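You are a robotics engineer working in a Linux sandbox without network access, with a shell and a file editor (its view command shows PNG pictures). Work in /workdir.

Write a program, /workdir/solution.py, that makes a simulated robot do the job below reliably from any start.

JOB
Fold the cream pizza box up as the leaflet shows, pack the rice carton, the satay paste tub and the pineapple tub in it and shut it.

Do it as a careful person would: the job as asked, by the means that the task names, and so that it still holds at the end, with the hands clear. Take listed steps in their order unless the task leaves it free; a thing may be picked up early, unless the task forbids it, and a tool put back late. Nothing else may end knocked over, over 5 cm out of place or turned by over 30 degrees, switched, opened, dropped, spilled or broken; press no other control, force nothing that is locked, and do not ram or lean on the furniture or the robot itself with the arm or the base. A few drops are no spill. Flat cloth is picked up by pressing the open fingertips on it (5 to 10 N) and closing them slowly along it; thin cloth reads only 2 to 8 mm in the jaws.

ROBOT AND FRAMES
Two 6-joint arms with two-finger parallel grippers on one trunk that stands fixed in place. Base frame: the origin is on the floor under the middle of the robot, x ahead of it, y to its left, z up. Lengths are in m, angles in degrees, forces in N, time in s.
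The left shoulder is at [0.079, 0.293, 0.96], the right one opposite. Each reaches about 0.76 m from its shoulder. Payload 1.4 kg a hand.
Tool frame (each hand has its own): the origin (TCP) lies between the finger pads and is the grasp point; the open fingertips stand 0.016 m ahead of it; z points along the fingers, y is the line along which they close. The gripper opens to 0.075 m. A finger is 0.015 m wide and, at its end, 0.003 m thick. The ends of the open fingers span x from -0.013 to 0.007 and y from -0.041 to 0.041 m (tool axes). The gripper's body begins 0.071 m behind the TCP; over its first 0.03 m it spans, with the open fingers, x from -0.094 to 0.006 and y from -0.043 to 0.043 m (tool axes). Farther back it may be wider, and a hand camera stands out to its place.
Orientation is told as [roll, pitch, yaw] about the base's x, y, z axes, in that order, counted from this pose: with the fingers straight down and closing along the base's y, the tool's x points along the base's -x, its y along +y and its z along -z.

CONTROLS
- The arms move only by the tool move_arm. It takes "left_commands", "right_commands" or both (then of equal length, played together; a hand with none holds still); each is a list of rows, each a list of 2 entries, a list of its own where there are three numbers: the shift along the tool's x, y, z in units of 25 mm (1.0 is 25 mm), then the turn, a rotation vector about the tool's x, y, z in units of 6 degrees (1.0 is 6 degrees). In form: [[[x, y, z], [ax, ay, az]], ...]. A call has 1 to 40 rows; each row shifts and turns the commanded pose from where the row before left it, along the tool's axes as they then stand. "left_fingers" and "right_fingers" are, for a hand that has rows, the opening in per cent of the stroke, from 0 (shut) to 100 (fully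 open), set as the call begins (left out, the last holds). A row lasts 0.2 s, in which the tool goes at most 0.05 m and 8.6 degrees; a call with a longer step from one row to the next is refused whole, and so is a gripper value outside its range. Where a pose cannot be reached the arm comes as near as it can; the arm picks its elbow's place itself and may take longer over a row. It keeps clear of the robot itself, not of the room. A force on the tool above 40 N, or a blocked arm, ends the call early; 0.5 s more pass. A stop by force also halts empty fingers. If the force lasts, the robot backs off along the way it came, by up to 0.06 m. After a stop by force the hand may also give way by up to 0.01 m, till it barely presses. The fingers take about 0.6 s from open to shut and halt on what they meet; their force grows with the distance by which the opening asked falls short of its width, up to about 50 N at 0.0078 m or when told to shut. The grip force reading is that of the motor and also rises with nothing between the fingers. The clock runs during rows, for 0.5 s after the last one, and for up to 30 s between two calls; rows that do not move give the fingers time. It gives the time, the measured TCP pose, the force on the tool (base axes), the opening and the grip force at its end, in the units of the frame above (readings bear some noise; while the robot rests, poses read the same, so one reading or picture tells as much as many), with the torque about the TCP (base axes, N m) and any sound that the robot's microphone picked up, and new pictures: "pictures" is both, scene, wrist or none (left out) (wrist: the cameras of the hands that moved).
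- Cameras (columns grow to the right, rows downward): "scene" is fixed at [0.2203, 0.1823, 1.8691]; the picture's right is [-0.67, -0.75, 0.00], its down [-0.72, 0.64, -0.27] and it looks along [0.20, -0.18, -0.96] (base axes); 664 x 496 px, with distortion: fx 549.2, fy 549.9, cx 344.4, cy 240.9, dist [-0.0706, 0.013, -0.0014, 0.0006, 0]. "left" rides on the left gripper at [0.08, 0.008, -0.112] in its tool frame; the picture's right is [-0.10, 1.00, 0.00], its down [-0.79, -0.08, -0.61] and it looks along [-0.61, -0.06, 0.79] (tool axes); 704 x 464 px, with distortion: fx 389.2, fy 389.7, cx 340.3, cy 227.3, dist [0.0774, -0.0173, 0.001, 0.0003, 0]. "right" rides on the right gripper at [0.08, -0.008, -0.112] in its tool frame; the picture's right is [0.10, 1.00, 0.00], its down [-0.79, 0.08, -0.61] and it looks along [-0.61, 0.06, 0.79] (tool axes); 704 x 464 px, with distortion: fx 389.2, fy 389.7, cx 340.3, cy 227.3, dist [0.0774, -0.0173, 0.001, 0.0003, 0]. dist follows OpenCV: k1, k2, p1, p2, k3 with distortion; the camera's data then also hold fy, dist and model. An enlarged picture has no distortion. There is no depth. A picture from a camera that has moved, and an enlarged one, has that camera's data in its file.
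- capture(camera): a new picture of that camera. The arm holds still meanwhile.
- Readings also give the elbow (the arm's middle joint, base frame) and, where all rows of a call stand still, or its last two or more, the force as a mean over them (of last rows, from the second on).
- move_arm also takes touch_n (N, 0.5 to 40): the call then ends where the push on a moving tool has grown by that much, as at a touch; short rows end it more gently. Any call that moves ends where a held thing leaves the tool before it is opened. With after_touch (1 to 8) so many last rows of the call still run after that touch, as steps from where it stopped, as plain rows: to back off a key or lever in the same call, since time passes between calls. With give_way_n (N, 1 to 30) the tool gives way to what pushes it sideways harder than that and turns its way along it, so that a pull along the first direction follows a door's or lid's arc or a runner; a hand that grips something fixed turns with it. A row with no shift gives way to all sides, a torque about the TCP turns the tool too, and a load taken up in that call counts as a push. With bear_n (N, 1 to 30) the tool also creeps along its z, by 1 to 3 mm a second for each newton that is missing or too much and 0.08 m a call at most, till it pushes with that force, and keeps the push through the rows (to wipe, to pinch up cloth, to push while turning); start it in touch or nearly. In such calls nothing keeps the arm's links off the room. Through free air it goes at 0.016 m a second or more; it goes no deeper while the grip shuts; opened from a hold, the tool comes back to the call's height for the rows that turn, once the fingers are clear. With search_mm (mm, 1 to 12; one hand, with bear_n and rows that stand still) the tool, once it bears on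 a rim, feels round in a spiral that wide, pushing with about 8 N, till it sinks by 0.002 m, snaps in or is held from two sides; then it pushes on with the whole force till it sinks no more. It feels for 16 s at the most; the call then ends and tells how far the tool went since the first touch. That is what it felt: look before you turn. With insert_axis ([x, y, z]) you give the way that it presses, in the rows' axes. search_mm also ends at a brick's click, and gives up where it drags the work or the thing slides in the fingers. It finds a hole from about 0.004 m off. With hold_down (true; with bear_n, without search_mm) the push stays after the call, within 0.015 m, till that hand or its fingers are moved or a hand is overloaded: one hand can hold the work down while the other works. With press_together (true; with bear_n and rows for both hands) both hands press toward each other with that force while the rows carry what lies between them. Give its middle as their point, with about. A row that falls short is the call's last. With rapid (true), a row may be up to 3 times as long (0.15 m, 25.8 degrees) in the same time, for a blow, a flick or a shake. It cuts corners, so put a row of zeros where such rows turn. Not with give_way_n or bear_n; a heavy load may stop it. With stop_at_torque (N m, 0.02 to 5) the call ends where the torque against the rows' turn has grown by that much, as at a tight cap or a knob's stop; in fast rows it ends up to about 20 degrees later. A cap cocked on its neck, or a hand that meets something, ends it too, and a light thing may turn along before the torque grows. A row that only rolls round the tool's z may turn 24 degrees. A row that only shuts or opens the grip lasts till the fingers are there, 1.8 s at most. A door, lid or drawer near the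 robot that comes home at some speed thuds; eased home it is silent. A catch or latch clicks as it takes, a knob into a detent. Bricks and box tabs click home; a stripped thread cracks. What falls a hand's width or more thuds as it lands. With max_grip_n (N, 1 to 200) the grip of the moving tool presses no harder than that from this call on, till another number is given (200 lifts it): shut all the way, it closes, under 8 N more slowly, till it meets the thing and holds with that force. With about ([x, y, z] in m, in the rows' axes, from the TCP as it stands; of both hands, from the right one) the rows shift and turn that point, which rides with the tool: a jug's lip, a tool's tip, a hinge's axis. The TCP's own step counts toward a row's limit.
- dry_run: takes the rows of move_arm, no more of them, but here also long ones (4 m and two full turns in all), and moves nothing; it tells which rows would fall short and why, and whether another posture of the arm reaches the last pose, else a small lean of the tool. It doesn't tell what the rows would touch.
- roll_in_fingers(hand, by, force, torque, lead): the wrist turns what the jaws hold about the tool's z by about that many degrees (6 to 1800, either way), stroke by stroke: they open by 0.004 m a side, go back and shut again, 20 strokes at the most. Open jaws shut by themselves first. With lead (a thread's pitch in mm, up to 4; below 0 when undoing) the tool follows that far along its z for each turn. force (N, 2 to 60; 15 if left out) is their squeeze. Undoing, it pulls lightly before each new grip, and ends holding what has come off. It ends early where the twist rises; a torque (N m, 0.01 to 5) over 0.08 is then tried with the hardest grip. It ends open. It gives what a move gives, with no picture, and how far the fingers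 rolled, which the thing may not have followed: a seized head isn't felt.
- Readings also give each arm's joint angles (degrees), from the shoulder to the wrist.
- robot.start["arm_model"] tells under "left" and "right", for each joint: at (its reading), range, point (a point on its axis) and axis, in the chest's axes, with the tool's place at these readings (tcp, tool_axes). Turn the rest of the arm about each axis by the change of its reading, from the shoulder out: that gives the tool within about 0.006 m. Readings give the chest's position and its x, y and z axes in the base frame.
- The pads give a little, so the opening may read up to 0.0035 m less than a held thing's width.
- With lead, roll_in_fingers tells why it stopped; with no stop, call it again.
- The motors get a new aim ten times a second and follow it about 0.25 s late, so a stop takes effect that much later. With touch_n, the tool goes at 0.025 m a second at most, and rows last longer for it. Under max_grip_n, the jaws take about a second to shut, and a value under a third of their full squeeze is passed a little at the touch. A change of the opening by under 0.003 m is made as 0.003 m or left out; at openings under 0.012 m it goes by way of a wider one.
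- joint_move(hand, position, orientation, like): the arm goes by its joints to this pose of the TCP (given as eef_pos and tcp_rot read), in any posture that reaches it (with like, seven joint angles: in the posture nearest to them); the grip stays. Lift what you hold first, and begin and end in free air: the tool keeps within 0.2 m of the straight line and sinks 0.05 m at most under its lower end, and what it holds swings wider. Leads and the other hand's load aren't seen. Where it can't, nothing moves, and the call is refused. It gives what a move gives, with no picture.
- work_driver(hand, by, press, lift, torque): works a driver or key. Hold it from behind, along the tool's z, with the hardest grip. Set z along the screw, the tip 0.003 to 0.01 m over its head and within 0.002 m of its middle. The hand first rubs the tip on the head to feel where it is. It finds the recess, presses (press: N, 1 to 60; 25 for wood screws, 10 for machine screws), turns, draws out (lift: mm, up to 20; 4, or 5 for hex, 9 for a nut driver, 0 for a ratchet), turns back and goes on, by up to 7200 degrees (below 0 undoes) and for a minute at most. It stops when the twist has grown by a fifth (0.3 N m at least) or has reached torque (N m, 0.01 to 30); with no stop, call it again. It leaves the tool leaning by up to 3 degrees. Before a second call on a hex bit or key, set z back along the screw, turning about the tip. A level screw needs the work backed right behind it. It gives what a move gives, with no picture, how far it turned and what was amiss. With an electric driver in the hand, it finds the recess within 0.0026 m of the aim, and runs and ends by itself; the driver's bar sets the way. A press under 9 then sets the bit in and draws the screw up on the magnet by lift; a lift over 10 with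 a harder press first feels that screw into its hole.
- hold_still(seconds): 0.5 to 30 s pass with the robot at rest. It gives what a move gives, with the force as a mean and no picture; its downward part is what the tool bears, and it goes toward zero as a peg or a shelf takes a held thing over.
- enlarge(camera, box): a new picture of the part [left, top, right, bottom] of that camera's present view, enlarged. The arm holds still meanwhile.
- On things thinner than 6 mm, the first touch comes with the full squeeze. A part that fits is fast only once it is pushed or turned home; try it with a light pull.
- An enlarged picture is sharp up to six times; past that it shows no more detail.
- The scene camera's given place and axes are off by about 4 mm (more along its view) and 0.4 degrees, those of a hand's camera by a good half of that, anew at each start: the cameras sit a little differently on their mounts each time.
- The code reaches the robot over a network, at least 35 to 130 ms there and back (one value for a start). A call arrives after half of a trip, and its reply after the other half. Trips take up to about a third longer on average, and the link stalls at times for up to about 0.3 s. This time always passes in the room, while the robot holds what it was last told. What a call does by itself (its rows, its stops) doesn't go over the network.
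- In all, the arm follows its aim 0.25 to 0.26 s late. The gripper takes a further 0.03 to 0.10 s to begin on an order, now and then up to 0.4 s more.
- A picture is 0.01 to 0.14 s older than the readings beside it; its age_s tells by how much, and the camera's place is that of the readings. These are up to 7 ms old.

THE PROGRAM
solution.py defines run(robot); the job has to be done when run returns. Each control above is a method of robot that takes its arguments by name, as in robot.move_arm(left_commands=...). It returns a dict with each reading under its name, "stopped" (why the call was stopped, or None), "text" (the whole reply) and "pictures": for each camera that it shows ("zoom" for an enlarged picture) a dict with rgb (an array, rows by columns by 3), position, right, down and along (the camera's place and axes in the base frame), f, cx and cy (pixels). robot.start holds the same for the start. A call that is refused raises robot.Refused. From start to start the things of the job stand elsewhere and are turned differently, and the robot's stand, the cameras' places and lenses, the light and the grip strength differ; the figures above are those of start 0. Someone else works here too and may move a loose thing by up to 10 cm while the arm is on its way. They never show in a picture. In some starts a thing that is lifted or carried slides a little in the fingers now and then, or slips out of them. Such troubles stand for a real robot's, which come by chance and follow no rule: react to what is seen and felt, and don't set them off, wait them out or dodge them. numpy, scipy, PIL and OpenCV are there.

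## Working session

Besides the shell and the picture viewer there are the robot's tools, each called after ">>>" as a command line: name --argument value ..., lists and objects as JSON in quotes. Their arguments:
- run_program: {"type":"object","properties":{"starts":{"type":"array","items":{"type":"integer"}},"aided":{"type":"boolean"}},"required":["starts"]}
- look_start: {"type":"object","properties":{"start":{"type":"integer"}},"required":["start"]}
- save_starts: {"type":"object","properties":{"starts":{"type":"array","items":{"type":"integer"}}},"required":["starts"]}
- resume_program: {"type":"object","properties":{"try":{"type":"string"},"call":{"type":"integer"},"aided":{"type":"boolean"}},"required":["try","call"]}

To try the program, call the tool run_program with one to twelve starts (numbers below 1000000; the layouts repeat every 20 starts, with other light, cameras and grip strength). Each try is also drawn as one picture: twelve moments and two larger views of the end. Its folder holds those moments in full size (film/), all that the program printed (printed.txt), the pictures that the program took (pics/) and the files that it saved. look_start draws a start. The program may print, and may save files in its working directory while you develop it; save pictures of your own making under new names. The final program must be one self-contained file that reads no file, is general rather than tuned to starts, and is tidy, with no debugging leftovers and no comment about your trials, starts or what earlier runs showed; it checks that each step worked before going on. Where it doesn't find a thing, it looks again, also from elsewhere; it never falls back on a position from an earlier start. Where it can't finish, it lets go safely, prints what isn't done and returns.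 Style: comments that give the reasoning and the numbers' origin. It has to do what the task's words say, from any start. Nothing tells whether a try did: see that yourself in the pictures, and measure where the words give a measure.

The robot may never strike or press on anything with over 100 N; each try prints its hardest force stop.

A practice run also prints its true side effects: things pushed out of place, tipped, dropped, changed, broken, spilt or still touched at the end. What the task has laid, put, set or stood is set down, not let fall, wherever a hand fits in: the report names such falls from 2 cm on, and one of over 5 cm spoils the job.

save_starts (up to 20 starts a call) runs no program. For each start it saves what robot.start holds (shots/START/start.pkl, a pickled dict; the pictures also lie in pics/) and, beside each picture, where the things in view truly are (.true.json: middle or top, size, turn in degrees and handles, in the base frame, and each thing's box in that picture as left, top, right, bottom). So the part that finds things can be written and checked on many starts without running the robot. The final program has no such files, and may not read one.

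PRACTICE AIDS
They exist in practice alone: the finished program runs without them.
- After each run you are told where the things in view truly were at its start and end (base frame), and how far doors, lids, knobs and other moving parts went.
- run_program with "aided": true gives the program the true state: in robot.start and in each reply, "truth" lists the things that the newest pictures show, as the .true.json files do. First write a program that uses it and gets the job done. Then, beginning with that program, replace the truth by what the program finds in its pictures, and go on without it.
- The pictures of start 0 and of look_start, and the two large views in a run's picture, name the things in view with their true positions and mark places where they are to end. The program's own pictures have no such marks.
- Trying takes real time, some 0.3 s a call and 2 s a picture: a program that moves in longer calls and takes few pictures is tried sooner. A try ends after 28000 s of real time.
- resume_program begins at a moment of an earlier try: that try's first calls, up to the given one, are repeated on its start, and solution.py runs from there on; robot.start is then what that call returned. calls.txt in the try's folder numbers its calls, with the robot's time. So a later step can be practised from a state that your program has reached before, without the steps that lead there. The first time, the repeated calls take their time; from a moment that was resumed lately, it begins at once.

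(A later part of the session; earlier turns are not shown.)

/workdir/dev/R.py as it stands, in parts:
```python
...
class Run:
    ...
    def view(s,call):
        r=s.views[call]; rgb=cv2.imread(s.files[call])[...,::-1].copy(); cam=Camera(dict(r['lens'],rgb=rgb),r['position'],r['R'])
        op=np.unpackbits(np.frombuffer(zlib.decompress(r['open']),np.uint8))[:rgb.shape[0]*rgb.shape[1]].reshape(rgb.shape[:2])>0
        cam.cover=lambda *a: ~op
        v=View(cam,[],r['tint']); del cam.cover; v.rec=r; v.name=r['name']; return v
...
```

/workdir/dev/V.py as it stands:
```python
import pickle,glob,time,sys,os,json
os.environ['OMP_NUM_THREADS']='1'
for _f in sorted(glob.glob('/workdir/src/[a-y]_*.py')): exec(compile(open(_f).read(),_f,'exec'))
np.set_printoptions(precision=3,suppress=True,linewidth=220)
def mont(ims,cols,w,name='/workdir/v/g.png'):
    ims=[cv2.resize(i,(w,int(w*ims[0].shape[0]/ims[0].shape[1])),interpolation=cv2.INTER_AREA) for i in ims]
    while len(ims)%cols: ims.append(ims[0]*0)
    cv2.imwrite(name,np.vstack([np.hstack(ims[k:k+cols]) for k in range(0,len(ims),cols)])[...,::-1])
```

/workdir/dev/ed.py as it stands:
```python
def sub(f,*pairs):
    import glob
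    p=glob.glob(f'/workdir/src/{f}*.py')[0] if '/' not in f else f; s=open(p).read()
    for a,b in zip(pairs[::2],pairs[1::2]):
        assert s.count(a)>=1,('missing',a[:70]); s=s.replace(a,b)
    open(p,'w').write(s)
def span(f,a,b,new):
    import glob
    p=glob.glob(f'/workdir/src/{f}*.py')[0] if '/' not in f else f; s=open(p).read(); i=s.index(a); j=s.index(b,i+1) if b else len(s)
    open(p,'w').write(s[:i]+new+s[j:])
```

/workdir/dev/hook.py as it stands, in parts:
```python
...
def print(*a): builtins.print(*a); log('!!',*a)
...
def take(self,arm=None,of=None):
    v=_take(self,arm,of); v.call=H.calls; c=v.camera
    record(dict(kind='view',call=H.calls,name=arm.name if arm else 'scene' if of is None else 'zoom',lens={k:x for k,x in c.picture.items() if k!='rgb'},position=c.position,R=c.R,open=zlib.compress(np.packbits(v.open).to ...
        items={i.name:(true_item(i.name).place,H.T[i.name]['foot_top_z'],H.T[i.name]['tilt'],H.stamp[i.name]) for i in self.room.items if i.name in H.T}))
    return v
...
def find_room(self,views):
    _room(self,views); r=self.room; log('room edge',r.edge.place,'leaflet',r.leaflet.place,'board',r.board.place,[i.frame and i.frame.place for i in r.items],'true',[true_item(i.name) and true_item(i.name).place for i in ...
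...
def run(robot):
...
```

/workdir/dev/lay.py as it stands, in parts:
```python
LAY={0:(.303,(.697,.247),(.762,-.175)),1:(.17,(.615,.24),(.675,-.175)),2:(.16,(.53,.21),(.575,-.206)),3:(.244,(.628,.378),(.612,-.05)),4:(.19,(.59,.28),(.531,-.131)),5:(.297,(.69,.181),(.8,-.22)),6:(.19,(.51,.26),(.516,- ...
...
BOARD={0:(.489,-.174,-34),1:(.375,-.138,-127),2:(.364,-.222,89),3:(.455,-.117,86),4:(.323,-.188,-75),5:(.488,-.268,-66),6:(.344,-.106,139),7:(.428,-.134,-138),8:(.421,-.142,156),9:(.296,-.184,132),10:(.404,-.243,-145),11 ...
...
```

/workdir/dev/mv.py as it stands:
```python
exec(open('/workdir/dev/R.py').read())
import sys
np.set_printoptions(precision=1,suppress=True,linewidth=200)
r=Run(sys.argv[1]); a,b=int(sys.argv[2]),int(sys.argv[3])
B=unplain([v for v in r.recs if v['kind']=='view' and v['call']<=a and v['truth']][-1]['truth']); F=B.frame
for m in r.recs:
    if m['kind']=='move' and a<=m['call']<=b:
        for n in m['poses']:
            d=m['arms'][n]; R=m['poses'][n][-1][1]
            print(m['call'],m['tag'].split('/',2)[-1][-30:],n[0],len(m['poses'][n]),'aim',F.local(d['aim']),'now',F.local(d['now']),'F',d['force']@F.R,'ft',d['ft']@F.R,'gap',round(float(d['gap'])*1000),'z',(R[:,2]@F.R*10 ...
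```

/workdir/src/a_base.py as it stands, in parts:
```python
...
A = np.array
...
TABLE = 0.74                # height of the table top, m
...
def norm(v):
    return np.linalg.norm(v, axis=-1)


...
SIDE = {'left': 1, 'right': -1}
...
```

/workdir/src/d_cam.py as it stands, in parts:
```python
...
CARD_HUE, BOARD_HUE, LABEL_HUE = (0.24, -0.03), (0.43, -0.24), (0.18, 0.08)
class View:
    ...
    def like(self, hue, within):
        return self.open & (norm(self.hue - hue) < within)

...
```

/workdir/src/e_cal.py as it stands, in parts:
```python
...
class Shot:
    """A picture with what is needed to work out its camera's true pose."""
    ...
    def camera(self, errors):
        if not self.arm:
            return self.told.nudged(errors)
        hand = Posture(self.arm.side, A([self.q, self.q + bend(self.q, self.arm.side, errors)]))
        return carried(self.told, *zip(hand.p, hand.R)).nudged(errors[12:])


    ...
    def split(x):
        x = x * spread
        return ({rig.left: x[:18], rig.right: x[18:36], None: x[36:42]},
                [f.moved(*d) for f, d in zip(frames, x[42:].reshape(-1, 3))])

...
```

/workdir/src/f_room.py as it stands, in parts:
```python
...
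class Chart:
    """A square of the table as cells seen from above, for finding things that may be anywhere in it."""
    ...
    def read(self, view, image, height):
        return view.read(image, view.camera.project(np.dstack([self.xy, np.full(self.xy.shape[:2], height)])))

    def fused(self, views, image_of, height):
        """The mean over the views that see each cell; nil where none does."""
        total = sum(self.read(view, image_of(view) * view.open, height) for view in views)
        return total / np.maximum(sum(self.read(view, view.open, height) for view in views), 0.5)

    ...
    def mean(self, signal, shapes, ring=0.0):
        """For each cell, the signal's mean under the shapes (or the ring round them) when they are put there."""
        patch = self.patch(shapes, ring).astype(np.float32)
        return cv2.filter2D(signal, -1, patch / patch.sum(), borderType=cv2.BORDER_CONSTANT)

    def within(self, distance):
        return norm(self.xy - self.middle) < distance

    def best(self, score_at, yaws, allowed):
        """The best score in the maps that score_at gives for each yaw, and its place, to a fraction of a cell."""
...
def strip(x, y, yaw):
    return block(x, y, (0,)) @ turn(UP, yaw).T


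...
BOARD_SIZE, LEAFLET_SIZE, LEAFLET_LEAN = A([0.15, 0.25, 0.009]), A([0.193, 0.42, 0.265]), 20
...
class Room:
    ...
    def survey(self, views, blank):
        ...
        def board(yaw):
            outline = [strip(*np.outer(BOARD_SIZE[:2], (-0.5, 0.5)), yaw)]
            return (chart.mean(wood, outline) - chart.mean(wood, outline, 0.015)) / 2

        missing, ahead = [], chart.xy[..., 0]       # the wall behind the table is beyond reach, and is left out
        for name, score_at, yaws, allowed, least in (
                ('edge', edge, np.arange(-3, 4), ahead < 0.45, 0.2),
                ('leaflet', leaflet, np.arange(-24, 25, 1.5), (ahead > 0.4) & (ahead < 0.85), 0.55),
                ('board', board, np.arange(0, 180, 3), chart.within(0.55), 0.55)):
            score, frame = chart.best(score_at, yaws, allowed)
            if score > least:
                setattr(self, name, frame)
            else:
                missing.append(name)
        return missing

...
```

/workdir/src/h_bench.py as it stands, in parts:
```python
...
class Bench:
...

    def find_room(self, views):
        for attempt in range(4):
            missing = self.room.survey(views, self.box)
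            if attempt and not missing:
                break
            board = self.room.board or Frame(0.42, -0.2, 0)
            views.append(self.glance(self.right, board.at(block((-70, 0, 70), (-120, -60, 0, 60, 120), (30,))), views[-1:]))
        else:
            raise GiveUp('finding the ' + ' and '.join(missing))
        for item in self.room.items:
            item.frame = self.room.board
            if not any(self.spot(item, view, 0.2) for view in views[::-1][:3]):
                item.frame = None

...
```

View /workdir/v/g.png

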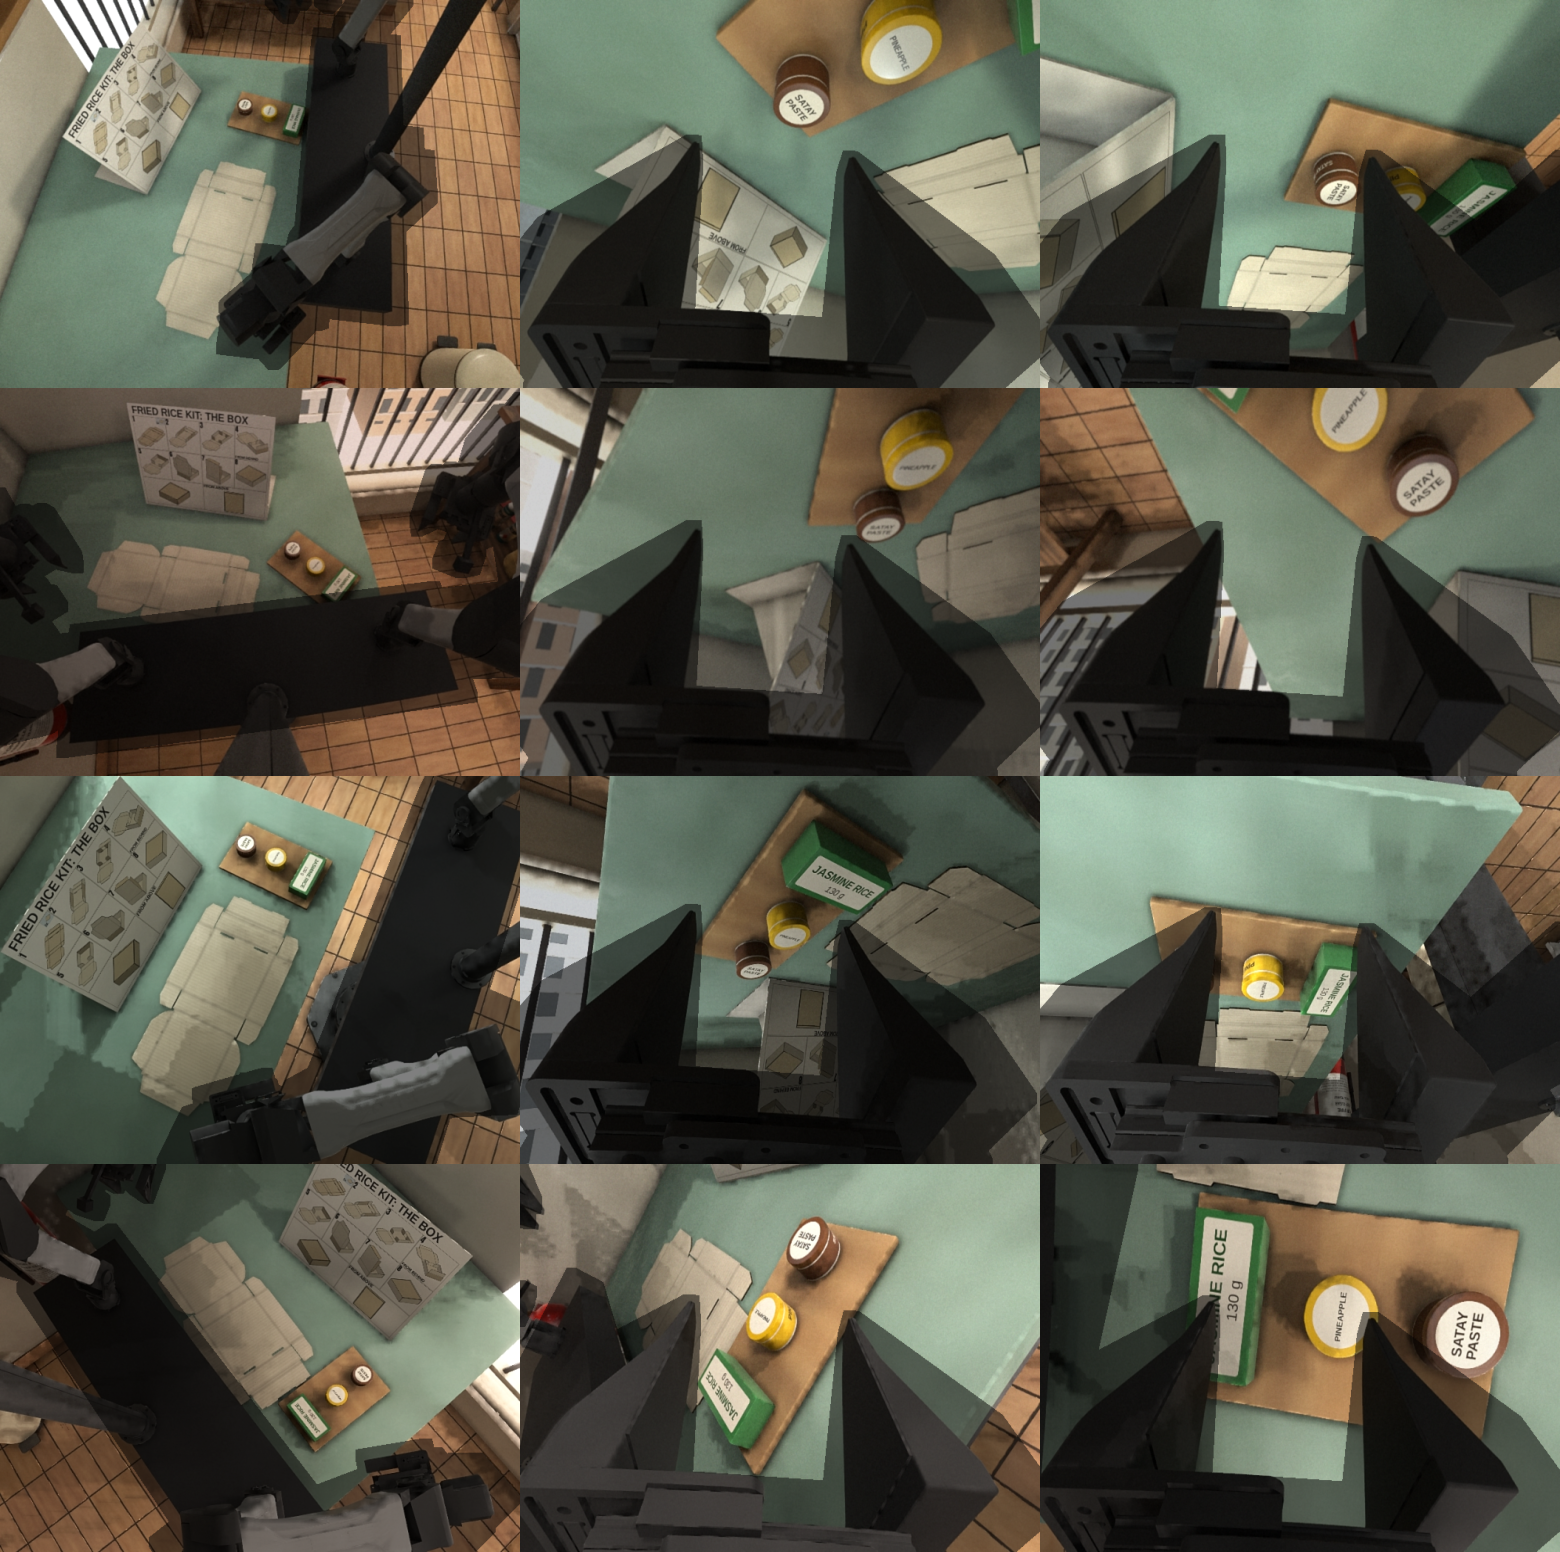

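```bash
cd /workdir; cat src/e_cal.py; cat src/n_run.py
```

```text
# ------------------------------------------------------------------------------------------------- calibration
# The hands and their cameras lie up to some degrees from where they are read. The flat blank is a pattern of known
# shape, so pictures of it from many postures tell each arm's errors, and with them where its fingertips truly are.

ERROR_SPREAD = np.r_[[2.5] * 6, 0.1, 0.4, 0.6, 1.0, 0.6, 0.3, [2.2] * 3, [0.22] * 3]    # prior, from the robot's data
SCENE_SPREAD = A([4, 4, 8, 0.4, 0.4, 0.4])
VIEW_NOISE = A([0.6] * 3 + [0.1] * 3)       # mm, degrees: what the error model leaves unexplained in one posture


def carried(camera, start, end):
    """The camera after what it rides on has gone from the pose start to end."""
    Q = end[1] @ start[1].T
    return Camera(camera.picture, end[0] + Q @ (camera.position - start[0]), Q @ camera.R)


def difference(a, b):
    return np.r_[(b.position - a.position) @ a.R * 1000, turned(a.R, b.R)]


class Shot:
    """A picture with what is needed to work out its camera's true pose."""

    def __init__(self, picture, arm):
        self.told, self.arm = Camera.told(picture), arm
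        self.q = ik(arm.side, *arm.read_pose())[0] if arm else None

    def camera(self, errors):
        if not self.arm:
            return self.told.nudged(errors)
        hand = Posture(self.arm.side, A([self.q, self.q + bend(self.q, self.arm.side, errors)]))
        return carried(self.told, *zip(hand.p, hand.R)).nudged(errors[12:])


def aim_at_blank(view, box):
    """The camera turned so that the flat blank falls where the picture has it (tried in steps of 1.5 degrees)."""
    points, pixels, normals, outline, _ = contour(box, view.camera, CREASES)
    ahead = outline & (unit(points - view.camera.position) @ view.camera.R[:, 2] > 0.55)
    points, normals = points[ahead][::3], normals[ahead][::3]
    signal = cv2.GaussianBlur(1.0 * view.card - view.table, (0, 0), 4)
    turns = np.stack(grid(*[np.arange(-r, r + 1, 1.5) for r in (12, 12, 10.5)]), -1)
    R, eye = view.camera.R, view.camera.position
    pixels = view.camera.project(eye + (points - eye) @ R @ turn(turns) @ R.T)
    inside, outside = (view.read(signal, pixels + d * normals) for d in (-8, 8))
    score = np.minimum(inside, -outside).sum(1)
    return view.camera.nudged(np.r_[0, 0, 0, turns[score.argmax()]])


def sight_blank(view, box, rough):
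    """The camera's pose as the flat blank shows it and that pose's weight, or None if too little of it fits."""
    if rough:
        view.camera = aim_at_blank(view, box)
    _, (camera,), fitting, information = refine([view], box, {}, (0, 0, 0, 0), (20, 4),
                                                (12, 8, 5, 3, 2, 2) if rough else (6, 4, 2, 2), shades=False)
    points, pixels, _, outline, _ = contour(box, camera, CREASES)
    if fitting < max(50, 0.55 * (outline & in_sight(view, box, points, pixels)).sum()):
        return None
    covariance = np.linalg.inv(information[4:, 4:] + 1e-5 * np.eye(6)) + np.diag(VIEW_NOISE ** 2)
    return camera, np.linalg.cholesky(np.linalg.inv(covariance)).T


def fit_errors(rig, sightings):
    """Both arms' errors, the scene camera's and the blank's places, from (shot, blank's frame, camera, weight)."""
    frames = list({id(s[1]): s[1] for s in sightings}.values())
    spread = np.r_[ERROR_SPREAD, ERROR_SPREAD, SCENE_SPREAD, [0.05, 0.05, 5] * len(frames)]

    def split(x):
        x = x * spread
        return ({rig.left: x[:18], rig.right: x[18:36], None: x[36:42]},
                [f.moved(*d) for f, d in zip(frames, x[42:].reshape(-1, 3))])

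    def misses(x):
        errors, moved = split(x)
        out = [x]
        for shot, frame, camera, weight in sightings:
            truly = moved[frames.index(frame)]
            seen = carried(camera, (frame.origin, frame.R), (truly.origin, truly.R))
            miss = weight @ difference(seen, shot.camera(errors[shot.arm]))
            out.append(miss / np.sqrt(1 + norm(miss) / 6))      # one bad picture must not spoil the rest
        return np.concatenate(out)

    return split(least_squares(misses, np.zeros(len(spread)), max_nfev=15, ftol=1e-4).x)



# --------------------------------------------------------------------------------------------------------- the job

def back_off(bench):
    """Takes the push off both hands, sets down or opens what they hold, and lifts them clear."""
    for arm in sorted(bench.arms, key=lambda arm: arm.busy):
        arm.trim, arm.busy = np.zeros(6), False
        now, gap = arm.now(), float(arm.read('finger_gap'))
        try:
            if arm is bench.carrier and gap > 0.02:
                arm.move(now.off(UP * (TABLE + 0.01 - now.point[2])), step=0.005, touch_n=6)
        except Setback:     # the touch that was wanted
            now = arm.now()
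        for part in (lambda: arm.move(now, step=0.01), lambda: gap > 0.001 and arm.grip(gap + 0.015, max_grip_n=200),
                     lambda: arm.move(now.back(0.03), now.back(0.03).off(0.03 * UP), step=0.012)):
            try:
                part()
            except Setback:
                pass
    if bench.grip:
        bench.box = bench.box.put(Frame(*bench.box.frame.place[:3]))
    bench.grip = bench.carrier = None


def insist(bench, what, step, good, fair=None, tries=4):
    """Repeats a step till the pictures show it done well; in the end it is enough if it is done fairly."""
    for _ in range(tries):
        if good():
            return
        try:
            step()
        except Setback as setback:
            print(f'{what}: {setback}')
            back_off(bench)
            bench.look_afresh()
    if not (fair or good)():
        raise GiveUp(what)


def bend_to(bench, crease, least, fair, step, *args):
    insist(bench, f'folding the {crease}', lambda: step(bench, *args), lambda: bench.box[crease] > least,
           lambda: bench.box[crease] > fair)


def get_bearings(bench):
    bench.find_blank()
    bench.find_room(bench.calibrate(6, True))


def lay_out(bench):
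    bring(bench, next(places(bench, bench.box, FLAT_YAWS, spare=0.018))[0])
    bench.calibrate(4, False)


def fold_tray(bench):
    for s in (1, -1):
        bend_to(bench, 'side' + MARK[s], 11, 8, tip_blank, s)
    for s in (1, -1):
        bend_to(bench, 'side' + MARK[s], 72, 62, raise_side, s)
    for ear in ('front ear+', 'front ear-', 'back ear+', 'back ear-'):
        bend_to(bench, ear, 76, 66, fold_ear, ear)
    bend_to(bench, 'front', 15, 11, rock_tray, 'front')
    bend_to(bench, 'top', 42, 35, curl_front)
    insist(bench, 'locking the front wall', lambda: lock_front(bench),
           lambda: min(bench.box[name] for name in family('front')) > 78)


def fold_lid(bench):
    bend_to(bench, 'back', 8, 5, rock_tray, 'back')
    insist(bench, 'raising the lid', lambda: raise_lid(bench), lambda: lid_rise(bench.box) > 28)
    for s in (1, -1):
        bend_to(bench, 'wing' + MARK[s], WING_GOOD, 76, fold_wing, s)
    bend_to(bench, 'flap', 58, 50, fold_flap)
    held_plan(bench, plan_end)
    let_go(bench)


def fill(bench):
    """A thing that has first to be dragged within reach waits till the others have made room."""
    for item in sorted(bench.room.items, key=lambda item: not in_reach(bench, item, item.frame)):
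        insist(bench, f'packing the {item.name}', lambda: pack(bench, item), lambda: is_packed(bench, item))


def is_packed(bench, item):
    item.packed = bool(item.frame) and \
        abs(bench.box.frame.local(item.outline(item.frame, item.foot, (0,)))[:, :2]).max() < 79
    return item.packed


def close(bench):
    insist(bench, 'shutting the lid', lambda: shut(bench), lambda: bench.box['back'] + bench.box['lid'] > 174)
    for arm in bench.arms:
        bench.rest(arm)


STAGES = [get_bearings, lay_out, fold_tray, fold_lid, fill, close]
```

```bash
cd /workdir; cat >> dev/R.py <<'E'

class _Arm:
    def __init__(s,name): s.name=name; s.side=SIDE[name]
def calibrated(run,call,errors):
    """a view taken with zero errors, under the errors found afterwards"""
    v=run.view(call); s=Shot.__new__(Shot); s.told=v.camera; s.q=v.rec['q']; s.arm=_Arm(v.name) if v.name in SIDE else None
    v.camera=s.camera(errors[{'left':0,'right':1}.get(v.name,2)]); return v
def room_views(r):
    cal=[x for x in r.recs if x['kind']=='cal'][0]
    first=[calibrated(r,c,cal['errors']) for c in r.views if c<=cal['call'] and 'calibrate' in r.views[c]['tag']]
    return cal,first,[r.view(c) for c in r.views if 'find_room' in r.views[c]['tag']]
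E
cat > /tmp/b3.py <<'E'
exec(open('/workdir/dev/R.py').read())
ims=[]
for n in (19,9,3,2,18,11,13):
    r=Run(f'089_start{n}'); cal,first,more=room_views(r)
    sc=calibrated(r,min(r.views),cal['errors'])
    chart = Chart((0.45, -0.15), 0.3, 0.004)
    for views in (first,first+more[:1]):
        wood = chart.fused(views, lambda view: 1.0 * view.like(BOARD_HUE, 0.11) - view.table, TABLE + BOARD_SIZE[2])
        def board(yaw):
            outline = [strip(*np.outer(BOARD_SIZE[:2], (-0.5, 0.5)), yaw)]
            return (chart.mean(wood, outline) - chart.mean(wood, outline, 0.015)) / 2
        s,f=chart.best(board,np.arange(0,180,3),chart.within(.5)); s2,f2=chart.best(board,np.arange(0,180,3),norm(chart.xy-f.place[:2])>.1)
        print(n,round(s,2),f.place,BOARD[n],'second',round(s2,2),f2.place)
        ims.append(np.dstack([(wood*127+128).astype(np.uint8)]*3)[::-1,::-1].copy())
mont(ims,6,250)
E
python3 /tmp/b3.py
```

```text
19 0.46 [ 0.287 -0.145 81.     0.   ] (0.293, -0.165, 79) second 0.22 [  0.368  -0.204 174.      0.   ]
19 0.44 [ 0.284 -0.155 75.     0.   ] (0.293, -0.165, 79) second 0.23 [  0.616  -0.14  168.      0.   ]
9 0.27 [  0.311  -0.175 129.      0.   ] (0.296, -0.184, 132) second 0.21 [ 0.633 -0.028 72.     0.   ]
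9 0.45 [  0.315  -0.183 132.      0.   ] (0.296, -0.184, 132) second 0.23 [  0.389  -0.116 132.      0.   ]
3 0.46 [ 0.446 -0.115 84.     0.   ] (0.455, -0.117, 86) second 0.3 [ 0.174 -0.014  0.     0.   ]
3 0.54 [ 0.443 -0.122 87.     0.   ] (0.455, -0.117, 86) second 0.29 [ 0.174 -0.014  0.     0.   ]
2 0.55 [ 0.359 -0.22  90.     0.   ] (0.364, -0.222, 89) second 0.21 [ 0.46 -0.22 90.    0.  ]
2 0.51 [ 0.358 -0.226 90.     0.   ] (0.364, -0.222, 89) second 0.22 [ 0.456 -0.246 18.     0.   ]
18 0.39 [0.228 0.027 0.    0.   ] (0.576, -0.072, -14) second 0.36 [ 0.228 -0.072  0.     0.   ]
18 0.36 [  0.557  -0.114 168.      0.   ] (0.576, -0.072, -14) second 0.33 [ 0.519 -0.373 90.     0.   ]
11 0.5 [ 0.394 -0.266 96.     0.   ] (0.379, -0.275, 95) second 0.27 [ 0.501 -0.066 96.     0.   ]
11 0.54 [ 0.394 -0.266 93.     0.   ] (0.379, -0.275, 95) second 0.27 [ 0.501 -0.066 96.     0.   ]
13 0.37 [0.225 0.027 0.    0.   ] (0.476, -0.233, -151) second 0.28 [  0.227  -0.072 177.      0.   ]
13 0.66 [ 0.462 -0.237 27.     0.   ] (0.476, -0.233, -151) second 0.35 [0.224 0.027 0.    0.   ]
```

View /workdir/v/g.png

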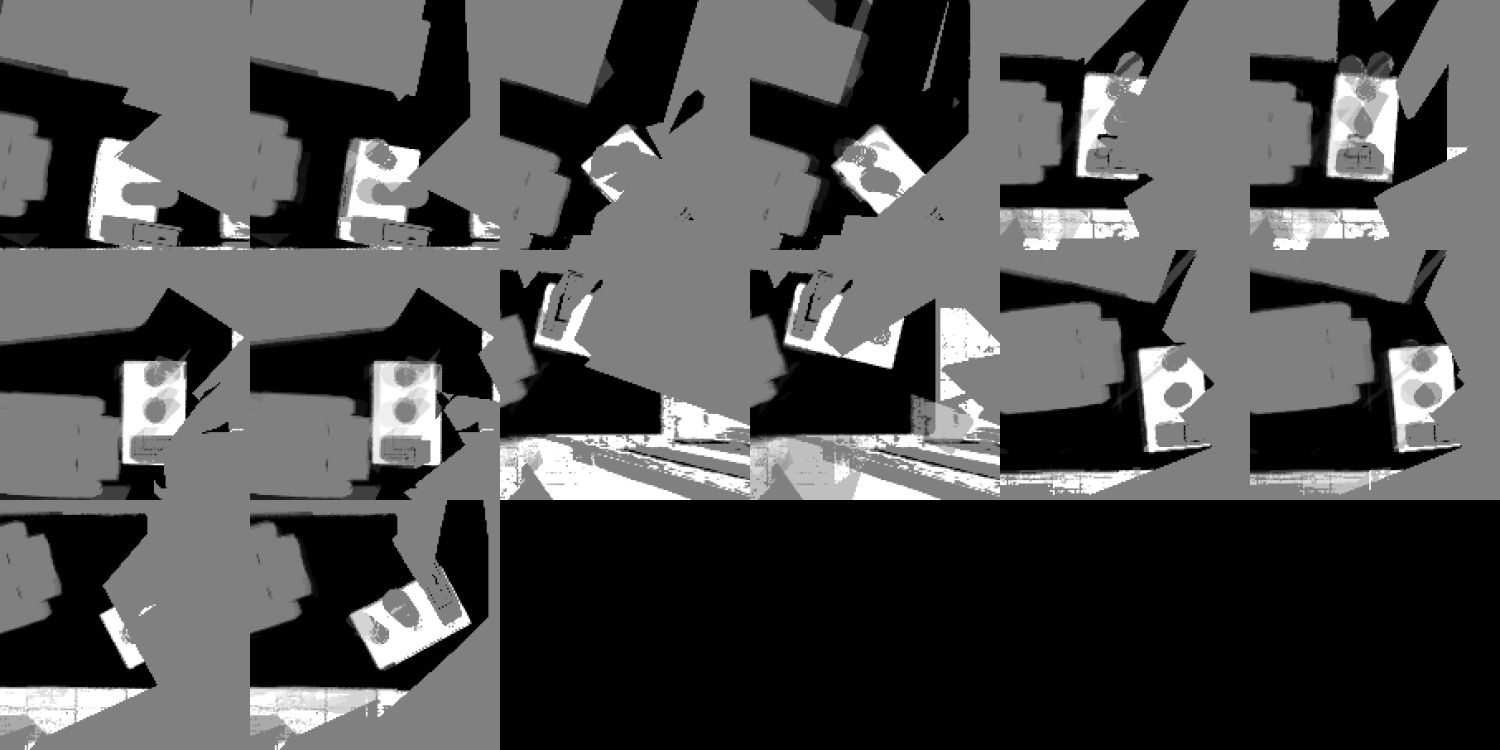

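```bash
cd /workdir; cat > /tmp/b3.py <<'E'
exec(open('/workdir/dev/R.py').read())
ims=[]
for n in ['089_start%d'%k for k in (19,9,3,2,18,11,13)]+['062_start14','065_start0']:
    r=Run(n); n=int(n.split('start')[1]); cal,first,more=room_views(r)
    sc=calibrated(r,min(r.views),cal['errors'])
    chart = Chart((0.45, -0.15), 0.3, 0.004)
    R,o=cal['gauge']; t=(R@A([*BOARD[n][:2],0])+o)[:2]
    for views in (first+[sc],first+[sc]+more[:1]):
        wood = chart.fused(views, lambda view: 1.0 * view.like(BOARD_HUE, 0.11) - view.table, TABLE + BOARD_SIZE[2])
        def board(yaw):
            outline = [strip(*np.outer(BOARD_SIZE[:2], (-0.5, 0.5)), yaw)]
            return (chart.mean(wood, outline) - chart.mean(wood, outline, 0.015)) / 2
        ok=chart.xy[...,0]>LAY[n][0]+.06
        s,f=chart.best(board,np.arange(0,180,3),ok); s2,f2=chart.best(board,np.arange(0,180,3),ok&(norm(chart.xy-f.place[:2])>.1))
        print(n,round(s,2),((f.place[:2]-t)*1000).round(),round((f.place[2]-BOARD[n][2]+90)%180-90),'second',round(s2,2),f2.place)
        ims.append(np.dstack([(wood*127+128).astype(np.uint8)]*3)[::-1,::-1].copy())
mont(ims,6,200)
E
python3 /tmp/b3.py; dev/lg 089_start18 | cut -c1-220
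```

```text
19 0.5 [1. 5.] -1 second 0.27 [ 0.38  -0.185  9.     0.   ]
19 0.5 [-0.  2.] -1 second 0.25 [  0.38  -0.14 162.     0.  ]
9 0.58 [3. 2.] 0 second 0.42 [ 0.353 -0.433 87.     0.   ]
9 0.55 [5. 3.] 0 second 0.41 [ 0.353 -0.434 87.     0.   ]
3 0.68 [-0.  2.] -2 second 0.44 [ 0.305 -0.386 90.     0.   ]
3 0.6 [-2. -0.] -2 second 0.45 [ 0.305 -0.386 90.     0.   ]
2 0.68 [-1.  1.] 1 second 0.24 [ 0.46  -0.221 90.     0.   ]
2 0.58 [-2. -1.] 1 second 0.23 [ 0.452 -0.253 12.     0.   ]
18 0.69 [-1. -0.] -1 second 0.25 [  0.542  -0.164 162.      0.   ]
18 0.62 [-1.  1.] 2 second 0.34 [ 0.521 -0.373 90.     0.   ]
11 0.71 [-1.  2.] 1 second 0.28 [ 0.492 -0.256 99.     0.   ]
11 0.7 [-2.  2.] 1 second 0.27 [ 0.502 -0.066 96.     0.   ]
13 0.69 [-4.  2.] -2 second 0.32 [ 0.427 -0.144 21.     0.   ]
13 0.66 [-6.  1.] -2 second 0.26 [ 0.424 -0.144 21.     0.   ]
14 0.7 [-3.  2.] 0 second 0.33 [ 0.356 -0.239 81.     0.   ]
14 0.65 [-3. -0.] 0 second 0.29 [ 0.356 -0.244 84.     0.   ]
0 0.66 [-3.  2.] 1 second 0.37 [ 0.627 -0.433 90.     0.   ]
0 0.63 [-6.  0.] -2 second 0.36 [ 0.627 -0.434 90.     0.   ]
===== 089_start18

[35 56] calibrated 14 blank [0.472 0.258 18.797 0.] true [0.477 0.255 18.92 0.]
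[41 87] spot rice carton False [0.568 -0.067 165. 0.] true [0.592 0.016 -14.123 0.] [0.749, 0.779] 0
[41 87] spot satay paste tub True [0.548 -0.156 0. 0.] true [0.55 -0.152 -14.123 0.] [0.749, 0.782] 0
[41 87] spot pineapple tub True [0.567 -0.075 0. 0.] true [0.571 -0.069 -14.123 0.] [0.749, 0.782] 0
[41 87] room edge [0.292 0.058 2. 0.] leaflet [0.716 0.1 -4.5 0.] board [0.568 -0.067 165. 0.] [array([0.592, 0.016, -14.123, 0.]), array([0.55 , -0.152, -14.123, 0.]), array([0.571, -0.069, -14.123, 0.])] tr
[41 87] slide [0.4 0.193 -11. 0.]  -> 398,234,14
[57 110] slide [0.4 0.193 -11. 0.]  -> 395,195,-4
[79 140] slide [0.4 0.193 -11. 0.]  -> 397,196,-9
[122 220] calibrated 24 blank [0.396 0.196 -8.552 0.] true [0.402 0.193 -8.733 0.]
[122 220] tip_blank 1  -> 396,195,-8 s+16
[145 273] tip_blank -1
[161 300] ~ fold_tray/tip_blank/play None ['heard: thud, thud']  -> 356,487,116 s+26 s--5
[169 313] tip_blank -1
[169 313] slide [0.4 0.155 -11. 0.]
[169 313] !! folding the side-: the blank cannot be slid to where the arms can work on it
[169 313] back_off  -> 356,487,116
[180 344] tip_blank -1
[180 344] slide [0.4 0.155 -11. 0.]
[180 344] !! folding the side-: the blank cannot be slid to where the arms can work on it
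[180 344] back_off
[183 367] ~ fold_tray/back_off/play None ['left short: row 6 (row 6: joint 4 at its end (1 is at the shoulder); short by 0.005 m and 0.0 degrees)']  -> 356,487,116
[192 374] tip_blank -1
[192 374] slide [0.4 0.155 -11. 0.]
[192 374] !! folding the side-: the blank cannot be slid to where the arms can work on it
[192 374] back_off  -> 356,487,116
[203 403] Traceback (most recent call last):    File "solution.py", line 2736, in run
    File "solution.py", line 2558, in fold_tray
    File "solution.py", line 2542, in bend_to
    File "solution.py", line 2538, in insist
    raise GiveUp(what)
    <run_path>.GiveUp: folding the side-

[203 403] END real 430 cpu 105 mem 347 true [0.356 0.487 116.181 0.] s--5 fe-2 s+26
```

View /workdir/v/g.png

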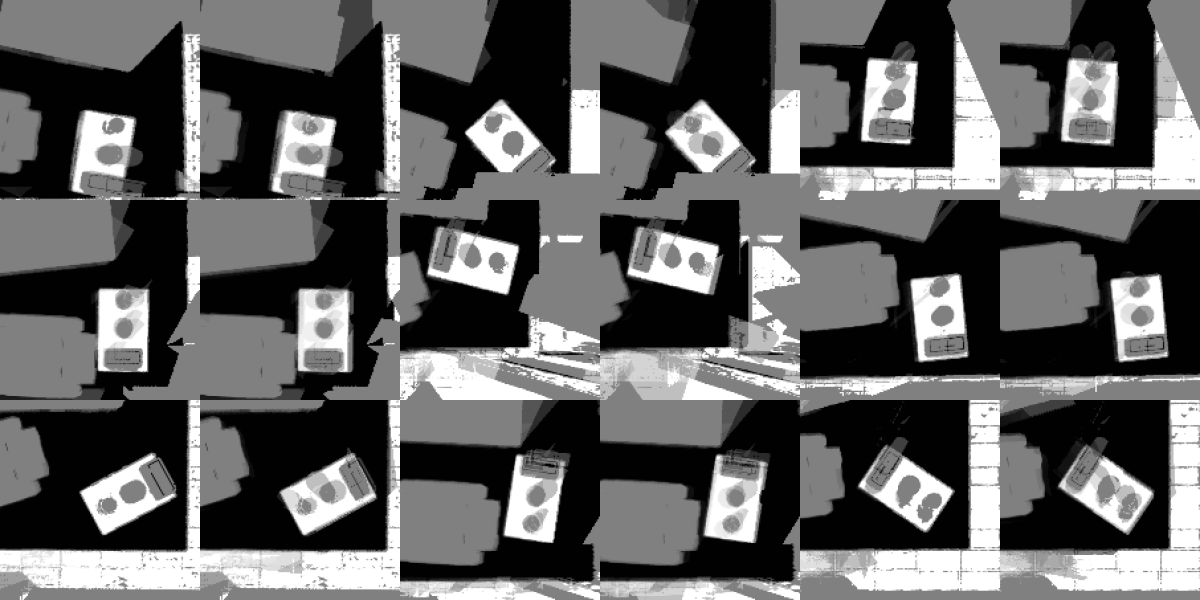

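```bash
cd /workdir; python3 - <<'E'
import sys; sys.path.insert(0,'dev')
from ed import *
sub('f_','''            outline = [strip(*np.outer(BOARD_SIZE[:2], (-0.5, 0.5)), yaw)]
            return (chart.mean(wood, outline) - chart.mean(wood, outline, 0.015)) / 2
''','''            outline = [strip(*np.outer(BOARD_SIZE[:2], (-0.5, 0.5)), yaw)]
            return (chart.mean(wood, outline) - chart.mean(np.maximum(wood, 3 * wood), outline, 0.015)) / 2
''','        def board(yaw):\n','        def board(yaw):         # the floor is wooden too, but there the wood goes on beyond the outline\n',
"chart.within(0.55), 0.55)):","chart.within(0.55), 0.4)):")
sub('h_','''    def find_room(self, views):
''','''    def find_room(self, views):
        views.append(self.take())
''')
E
python3 dev/mv.py 089_start18 145 162 | cut -c1-230; sed -n 1,75p src/j_tray.py
```

```text
146 held_down/approach/go/play r 12 aim [-94. -60.  33.] now [-94.1 -59.9  33.4] F [0. 0. 0.] ft [-1.4 -1.4  0.5] gap 0 z [ 1.9  2.3 -9.5] x [-0.1 -9.7 -2.3]
149 held_down/play r 1 aim [-94. -60.  11.] now [-94.4 -59.2  12.7] F [0. 0. 0.] ft [-0.9  0.5 -0.4] gap 0 z [ 1.9  2.3 -9.5] x [-0.1 -9.7 -2.3]
150 held_down/settle/play r 1 aim [-94. -60.  11.] now [-93.9 -60.4   9.5] F [0. 0. 0.] ft [-1. -1.  0.] gap 0 z [ 1.9  2.2 -9.6] x [-0.1 -9.7 -2.3]
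151 held_down/settle/play r 1 aim [-94. -60.  11.] now [-93.9 -60.   10.1] F [0. 0. 0.] ft [-0.4 -1.  -0.2] gap 0 z [ 1.9  2.2 -9.6] x [-0.1 -9.7 -2.3]
152 held_down/play r 9 aim [-94. -60.   3.] now [-95.9 -61.2   3.6] F [ 0.  0. -5.] ft [-1.5 -4.5  5. ] gap 0 z [ 1.6  1.8 -9.7] x [-0.2 -9.8 -1.8]
153 held_down/play r 7 aim [-94. -60.   3.] now [-98.4 -62.   -1. ] F [  0.   0. -20.] ft [-0.9  2.3 19.1] gap 0 z [  0.7   0.4 -10. ] x [ -0.4 -10.   -0.4]
154 catch_edge/approach/go/play l 6 aim [105.1  15.   46.8] now [105.4  17.9  48.9] F [0. 0. 0.] ft [-3.   0.5  0.2] gap 60 z [-1.2 -0.1 -9.9] x [  0.5 -10.    0.1]
155 catch_edge/approach/go/play l 1 aim [133.6  15.   33.7] now [135.   17.4  37.7] F [0. 0. 0.] ft [ 2.2 -0.2 -0.2] gap 60 z [-1.2 -0.1 -9.9] x [  0.5 -10.    0.1]
156 catch_edge/play l 1 aim [133.6  15.   11.7] now [134.4  15.9  15.4] F [0. 0. 0.] ft [2.  0.9 0.4] gap 60 z [-1.2 -0.1 -9.9] x [  0.5 -10.    0.1]
157 catch_edge/settle/play l 1 aim [133.6  15.   11.7] now [134.5  15.3  12.2] F [0. 0. 0.] ft [ 2.7  0.6 -0.5] gap 60 z [-1.2 -0.1 -9.9] x [  0.4 -10.    0. ]
158 catch_edge/settle/play l 1 aim [133.6  15.   11.7] now [133.2  15.3   9.9] F [0. 0. 0.] ft [-1.4 -0.5  0.8] gap 60 z [-1.2 -0.  -9.9] x [  0.4 -10.   -0. ]
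159 catch_edge/play l 4 aim [133.6  15.    3.7] now [133.4  14.9   5.1] F [0. 0. 0.] ft [-2.7  0.8  1.1] gap 60 z [-1.2 -0.  -9.9] x [  0.4 -10.   -0. ]
160 catch_edge/play l 17 aim [124.6  15.    3.7] now [114.   15.6   4.2] F [-7. -0.  0.] ft [2.3 1.1 2.1] gap 60 z [-3.5  0.1 -9.4] x [  0.1 -10.   -0.1]
161 play l 28 aim [ 41.6  15.  157.3] now [  4.8  15.3 145.8] F [-4.1 -0.  -1.8] ft [ 1.3 -0.7 -0.9] gap 60 z [-2.6  0.1 -9.7] x [  0.2 -10.   -0.2]
162 ease_back/play l 16 aim [137.3  15.   79.3] now [136.1  16.3  69.3] F [0. 0. 0.] ft [-1.7 -0.6 -1.5] gap 60 z [-1.2 -0.  -9.9] x [  0.4 -10.   -0. ]


# ------------------------------------------------------------------------------------------------ folding the tray
# A crease keeps about 0.58 of what it has been bent beyond 14 degrees. The long ones take about 0.25 N m, an ear's
# 0.07 N m; the forces below are these over the lever, plus what keeps a pad from slipping (friction about 1).

def plan_tip(bench, box, s):
    """A flat side is too short to be lifted by its edge against its crease. So it is held down instead, and the whole
    blank is swung up about that crease by the opposite edge, at five times the lever."""
    frame, far, rise = box.frame, 'side' + MARK[-s], A([0, 3, 6, 10, 15, 21, 28, 35, 42, 50])
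    d, pivot, swing = s * frame.ex, frame.at(s * 81.5, 0, 1.5), turn(s * frame.ey, rise)
    rest = box.cloud(apart_from('side' + MARK[s])) - pivot
    card = np.vstack([pivot + rest @ turn(s * frame.ey, a).T for a in (25, 58)])
    pads = Pads(d, 0.06, (8, 14), LEANS, (-70, -30, 15, 60))
    edge = box.at(far, np.c_[-s * 126.3 + 0 * pads.place, pads.place, 1 + 0 * pads.place])
    points = pivot + apply(swing, (edge - pivot)[:, None]) - UP * np.clip(0.0448 * sind(box[far]), 0, 0.01)
    forces = apply(swing, d * col(np.interp(rise, (20, 50), (7, 4))) + UP * col(np.minimum(2, rise / 5)))
    cost = 0.05 * abs(pads.tilt - 14) + 0.03 * pads.lean + 0.015 * abs(pads.place - 20)
    spots = [(s * 94, y, 0.02 * abs(y - 30)) for y in (-60, -30, 0, 30, 60)]
    return pair((Ways(arm, bench.room, pads.R, pads.tip, points, forces, cost, 0.06, 0.03 * UP - BESIDE * d,
                      (3, 0.04 * UP - AWAY * d)), holds(arm.other, bench.room, frame, spots, -20 * UP, card))
                for arm in bench.arms)


def tip_blank(bench, s):
    way, hold = planned(bench, plan_tip, s)
    out, side = -s * bench.box.frame.ex, 'side' + MARK[s]
    with held_down(bench, hold):
        catch_edge(bench, way, out, bench.box['side' + MARK[-s]] < 5)
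        way.arm.move(*way.aims[1:], step=0.01, rest=5)
        ease_back(way, 3, out)
    bench.look({side: (0, 21, 45)})


def plan_side(bench, box, s):
    """A pad takes the side's edge from outside, then its face, and lays it nearly flat on the base."""
    frame, side, out = box.frame, 'side' + MARK[s], s * box.frame.ex
    angles = np.r_[np.arange(box[side], 171, 12), 176]
    along, normal = out * col(cosd(angles)) + UP * col(sind(angles)), UP * col(cosd(angles)) - out * col(sind(angles))
    edge = 44.8 * along - 1.5 * normal - (UP + sind(8) * out) * col(np.interp(angles, (60, 90), (16, 9)))
    face = col(np.interp(angles, (90, 130, 176), (36, 38, 36))) * along - 2.5 * normal
    path = edge + (face - edge) * col(np.clip((angles - 78) / 12, 0, 1))
    path[:, 2] = np.maximum(path[:, 2], 0.5)
    forces = col(np.interp(angles, (60, 100), (6, 7.5))) * normal - col(np.interp(angles, (20, 60), (4, 0))) * along
    others = box.raised(apart_from(side))
    card = np.vstack([others] + [box.bent({side: a}).cloud(family(side)) for a in (90, 115, 140, 170)])
    options, sprung = [], int(np.searchsorted(angles, 88))
    for arm in bench.arms:      # each hand keeps to its own end of the box
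        pads = Pads(-out, 0.045, (4, 8, 12), LEANS, (20, 45, 65))
        points = frame.at(s * 81.5, 0, 1.5) + (path + (arm.side * col(pads.place) * frame.ey)[:, None]) / 1000
        cost = 0.1 * abs(pads.tilt - 8) + 0.02 * pads.lean + 0.02 * pads.place
        spots = [(s * x, -arm.side * y, 0.03 * y + 0.04 * (15 - x)) for x in (15, -10) for y in (15, 40, 65)]
        options.append((Ways(arm, bench.room, pads.R, pads.tip, points, forces, cost, 0.045, 0.03 * UP + 0.012 * out,
                             (sprung, 0.04 * UP + AWAY * out), others, 0.014, 0.002),
                        holds(arm.other, bench.room, frame, spots, 4 * out - 22 * UP, card)))
    return *pair(options), sprung


def raise_side(bench, s):
    way, hold, sprung = planned(bench, plan_side, s)
    arm, first, out = way.arm, way.aims[0], s * bench.box.frame.ex
    with held_down(bench, hold):
        bench.approach(way)
        arm.move(first.off(0.012 * out))
        arm.settle()
        arm.move(first.off(force=-4 * out), step=0.005)
        arm.lead(way.aims)
        arm.move(way.aims[-1].off(force=-14 * UP), step=0.01, rest=5)
        arm.move(*[aim.off() for aim in way.aims[:sprung:-1]], way.aims[sprung].off(AWAY * out), way.exit, step=0.012)
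    # Pressed on the front and back walls, the ears have been bent outward.
    bench.look({'side' + MARK[s]: (5, 83, 110)}, *({end + ' ear' + MARK[s]: (-50, -31, 10)} for end in ('front', 'back')))


# The shut fingers' edges, as points about the tip (mm): whichever of them leads is what meets a panel.
FINGER_EDGES = np.vstack([np.linspace((x, s * y, 0), (far, s * wide, back), 34) for s in (-1, 1) for x, y, far, wide, back in
```

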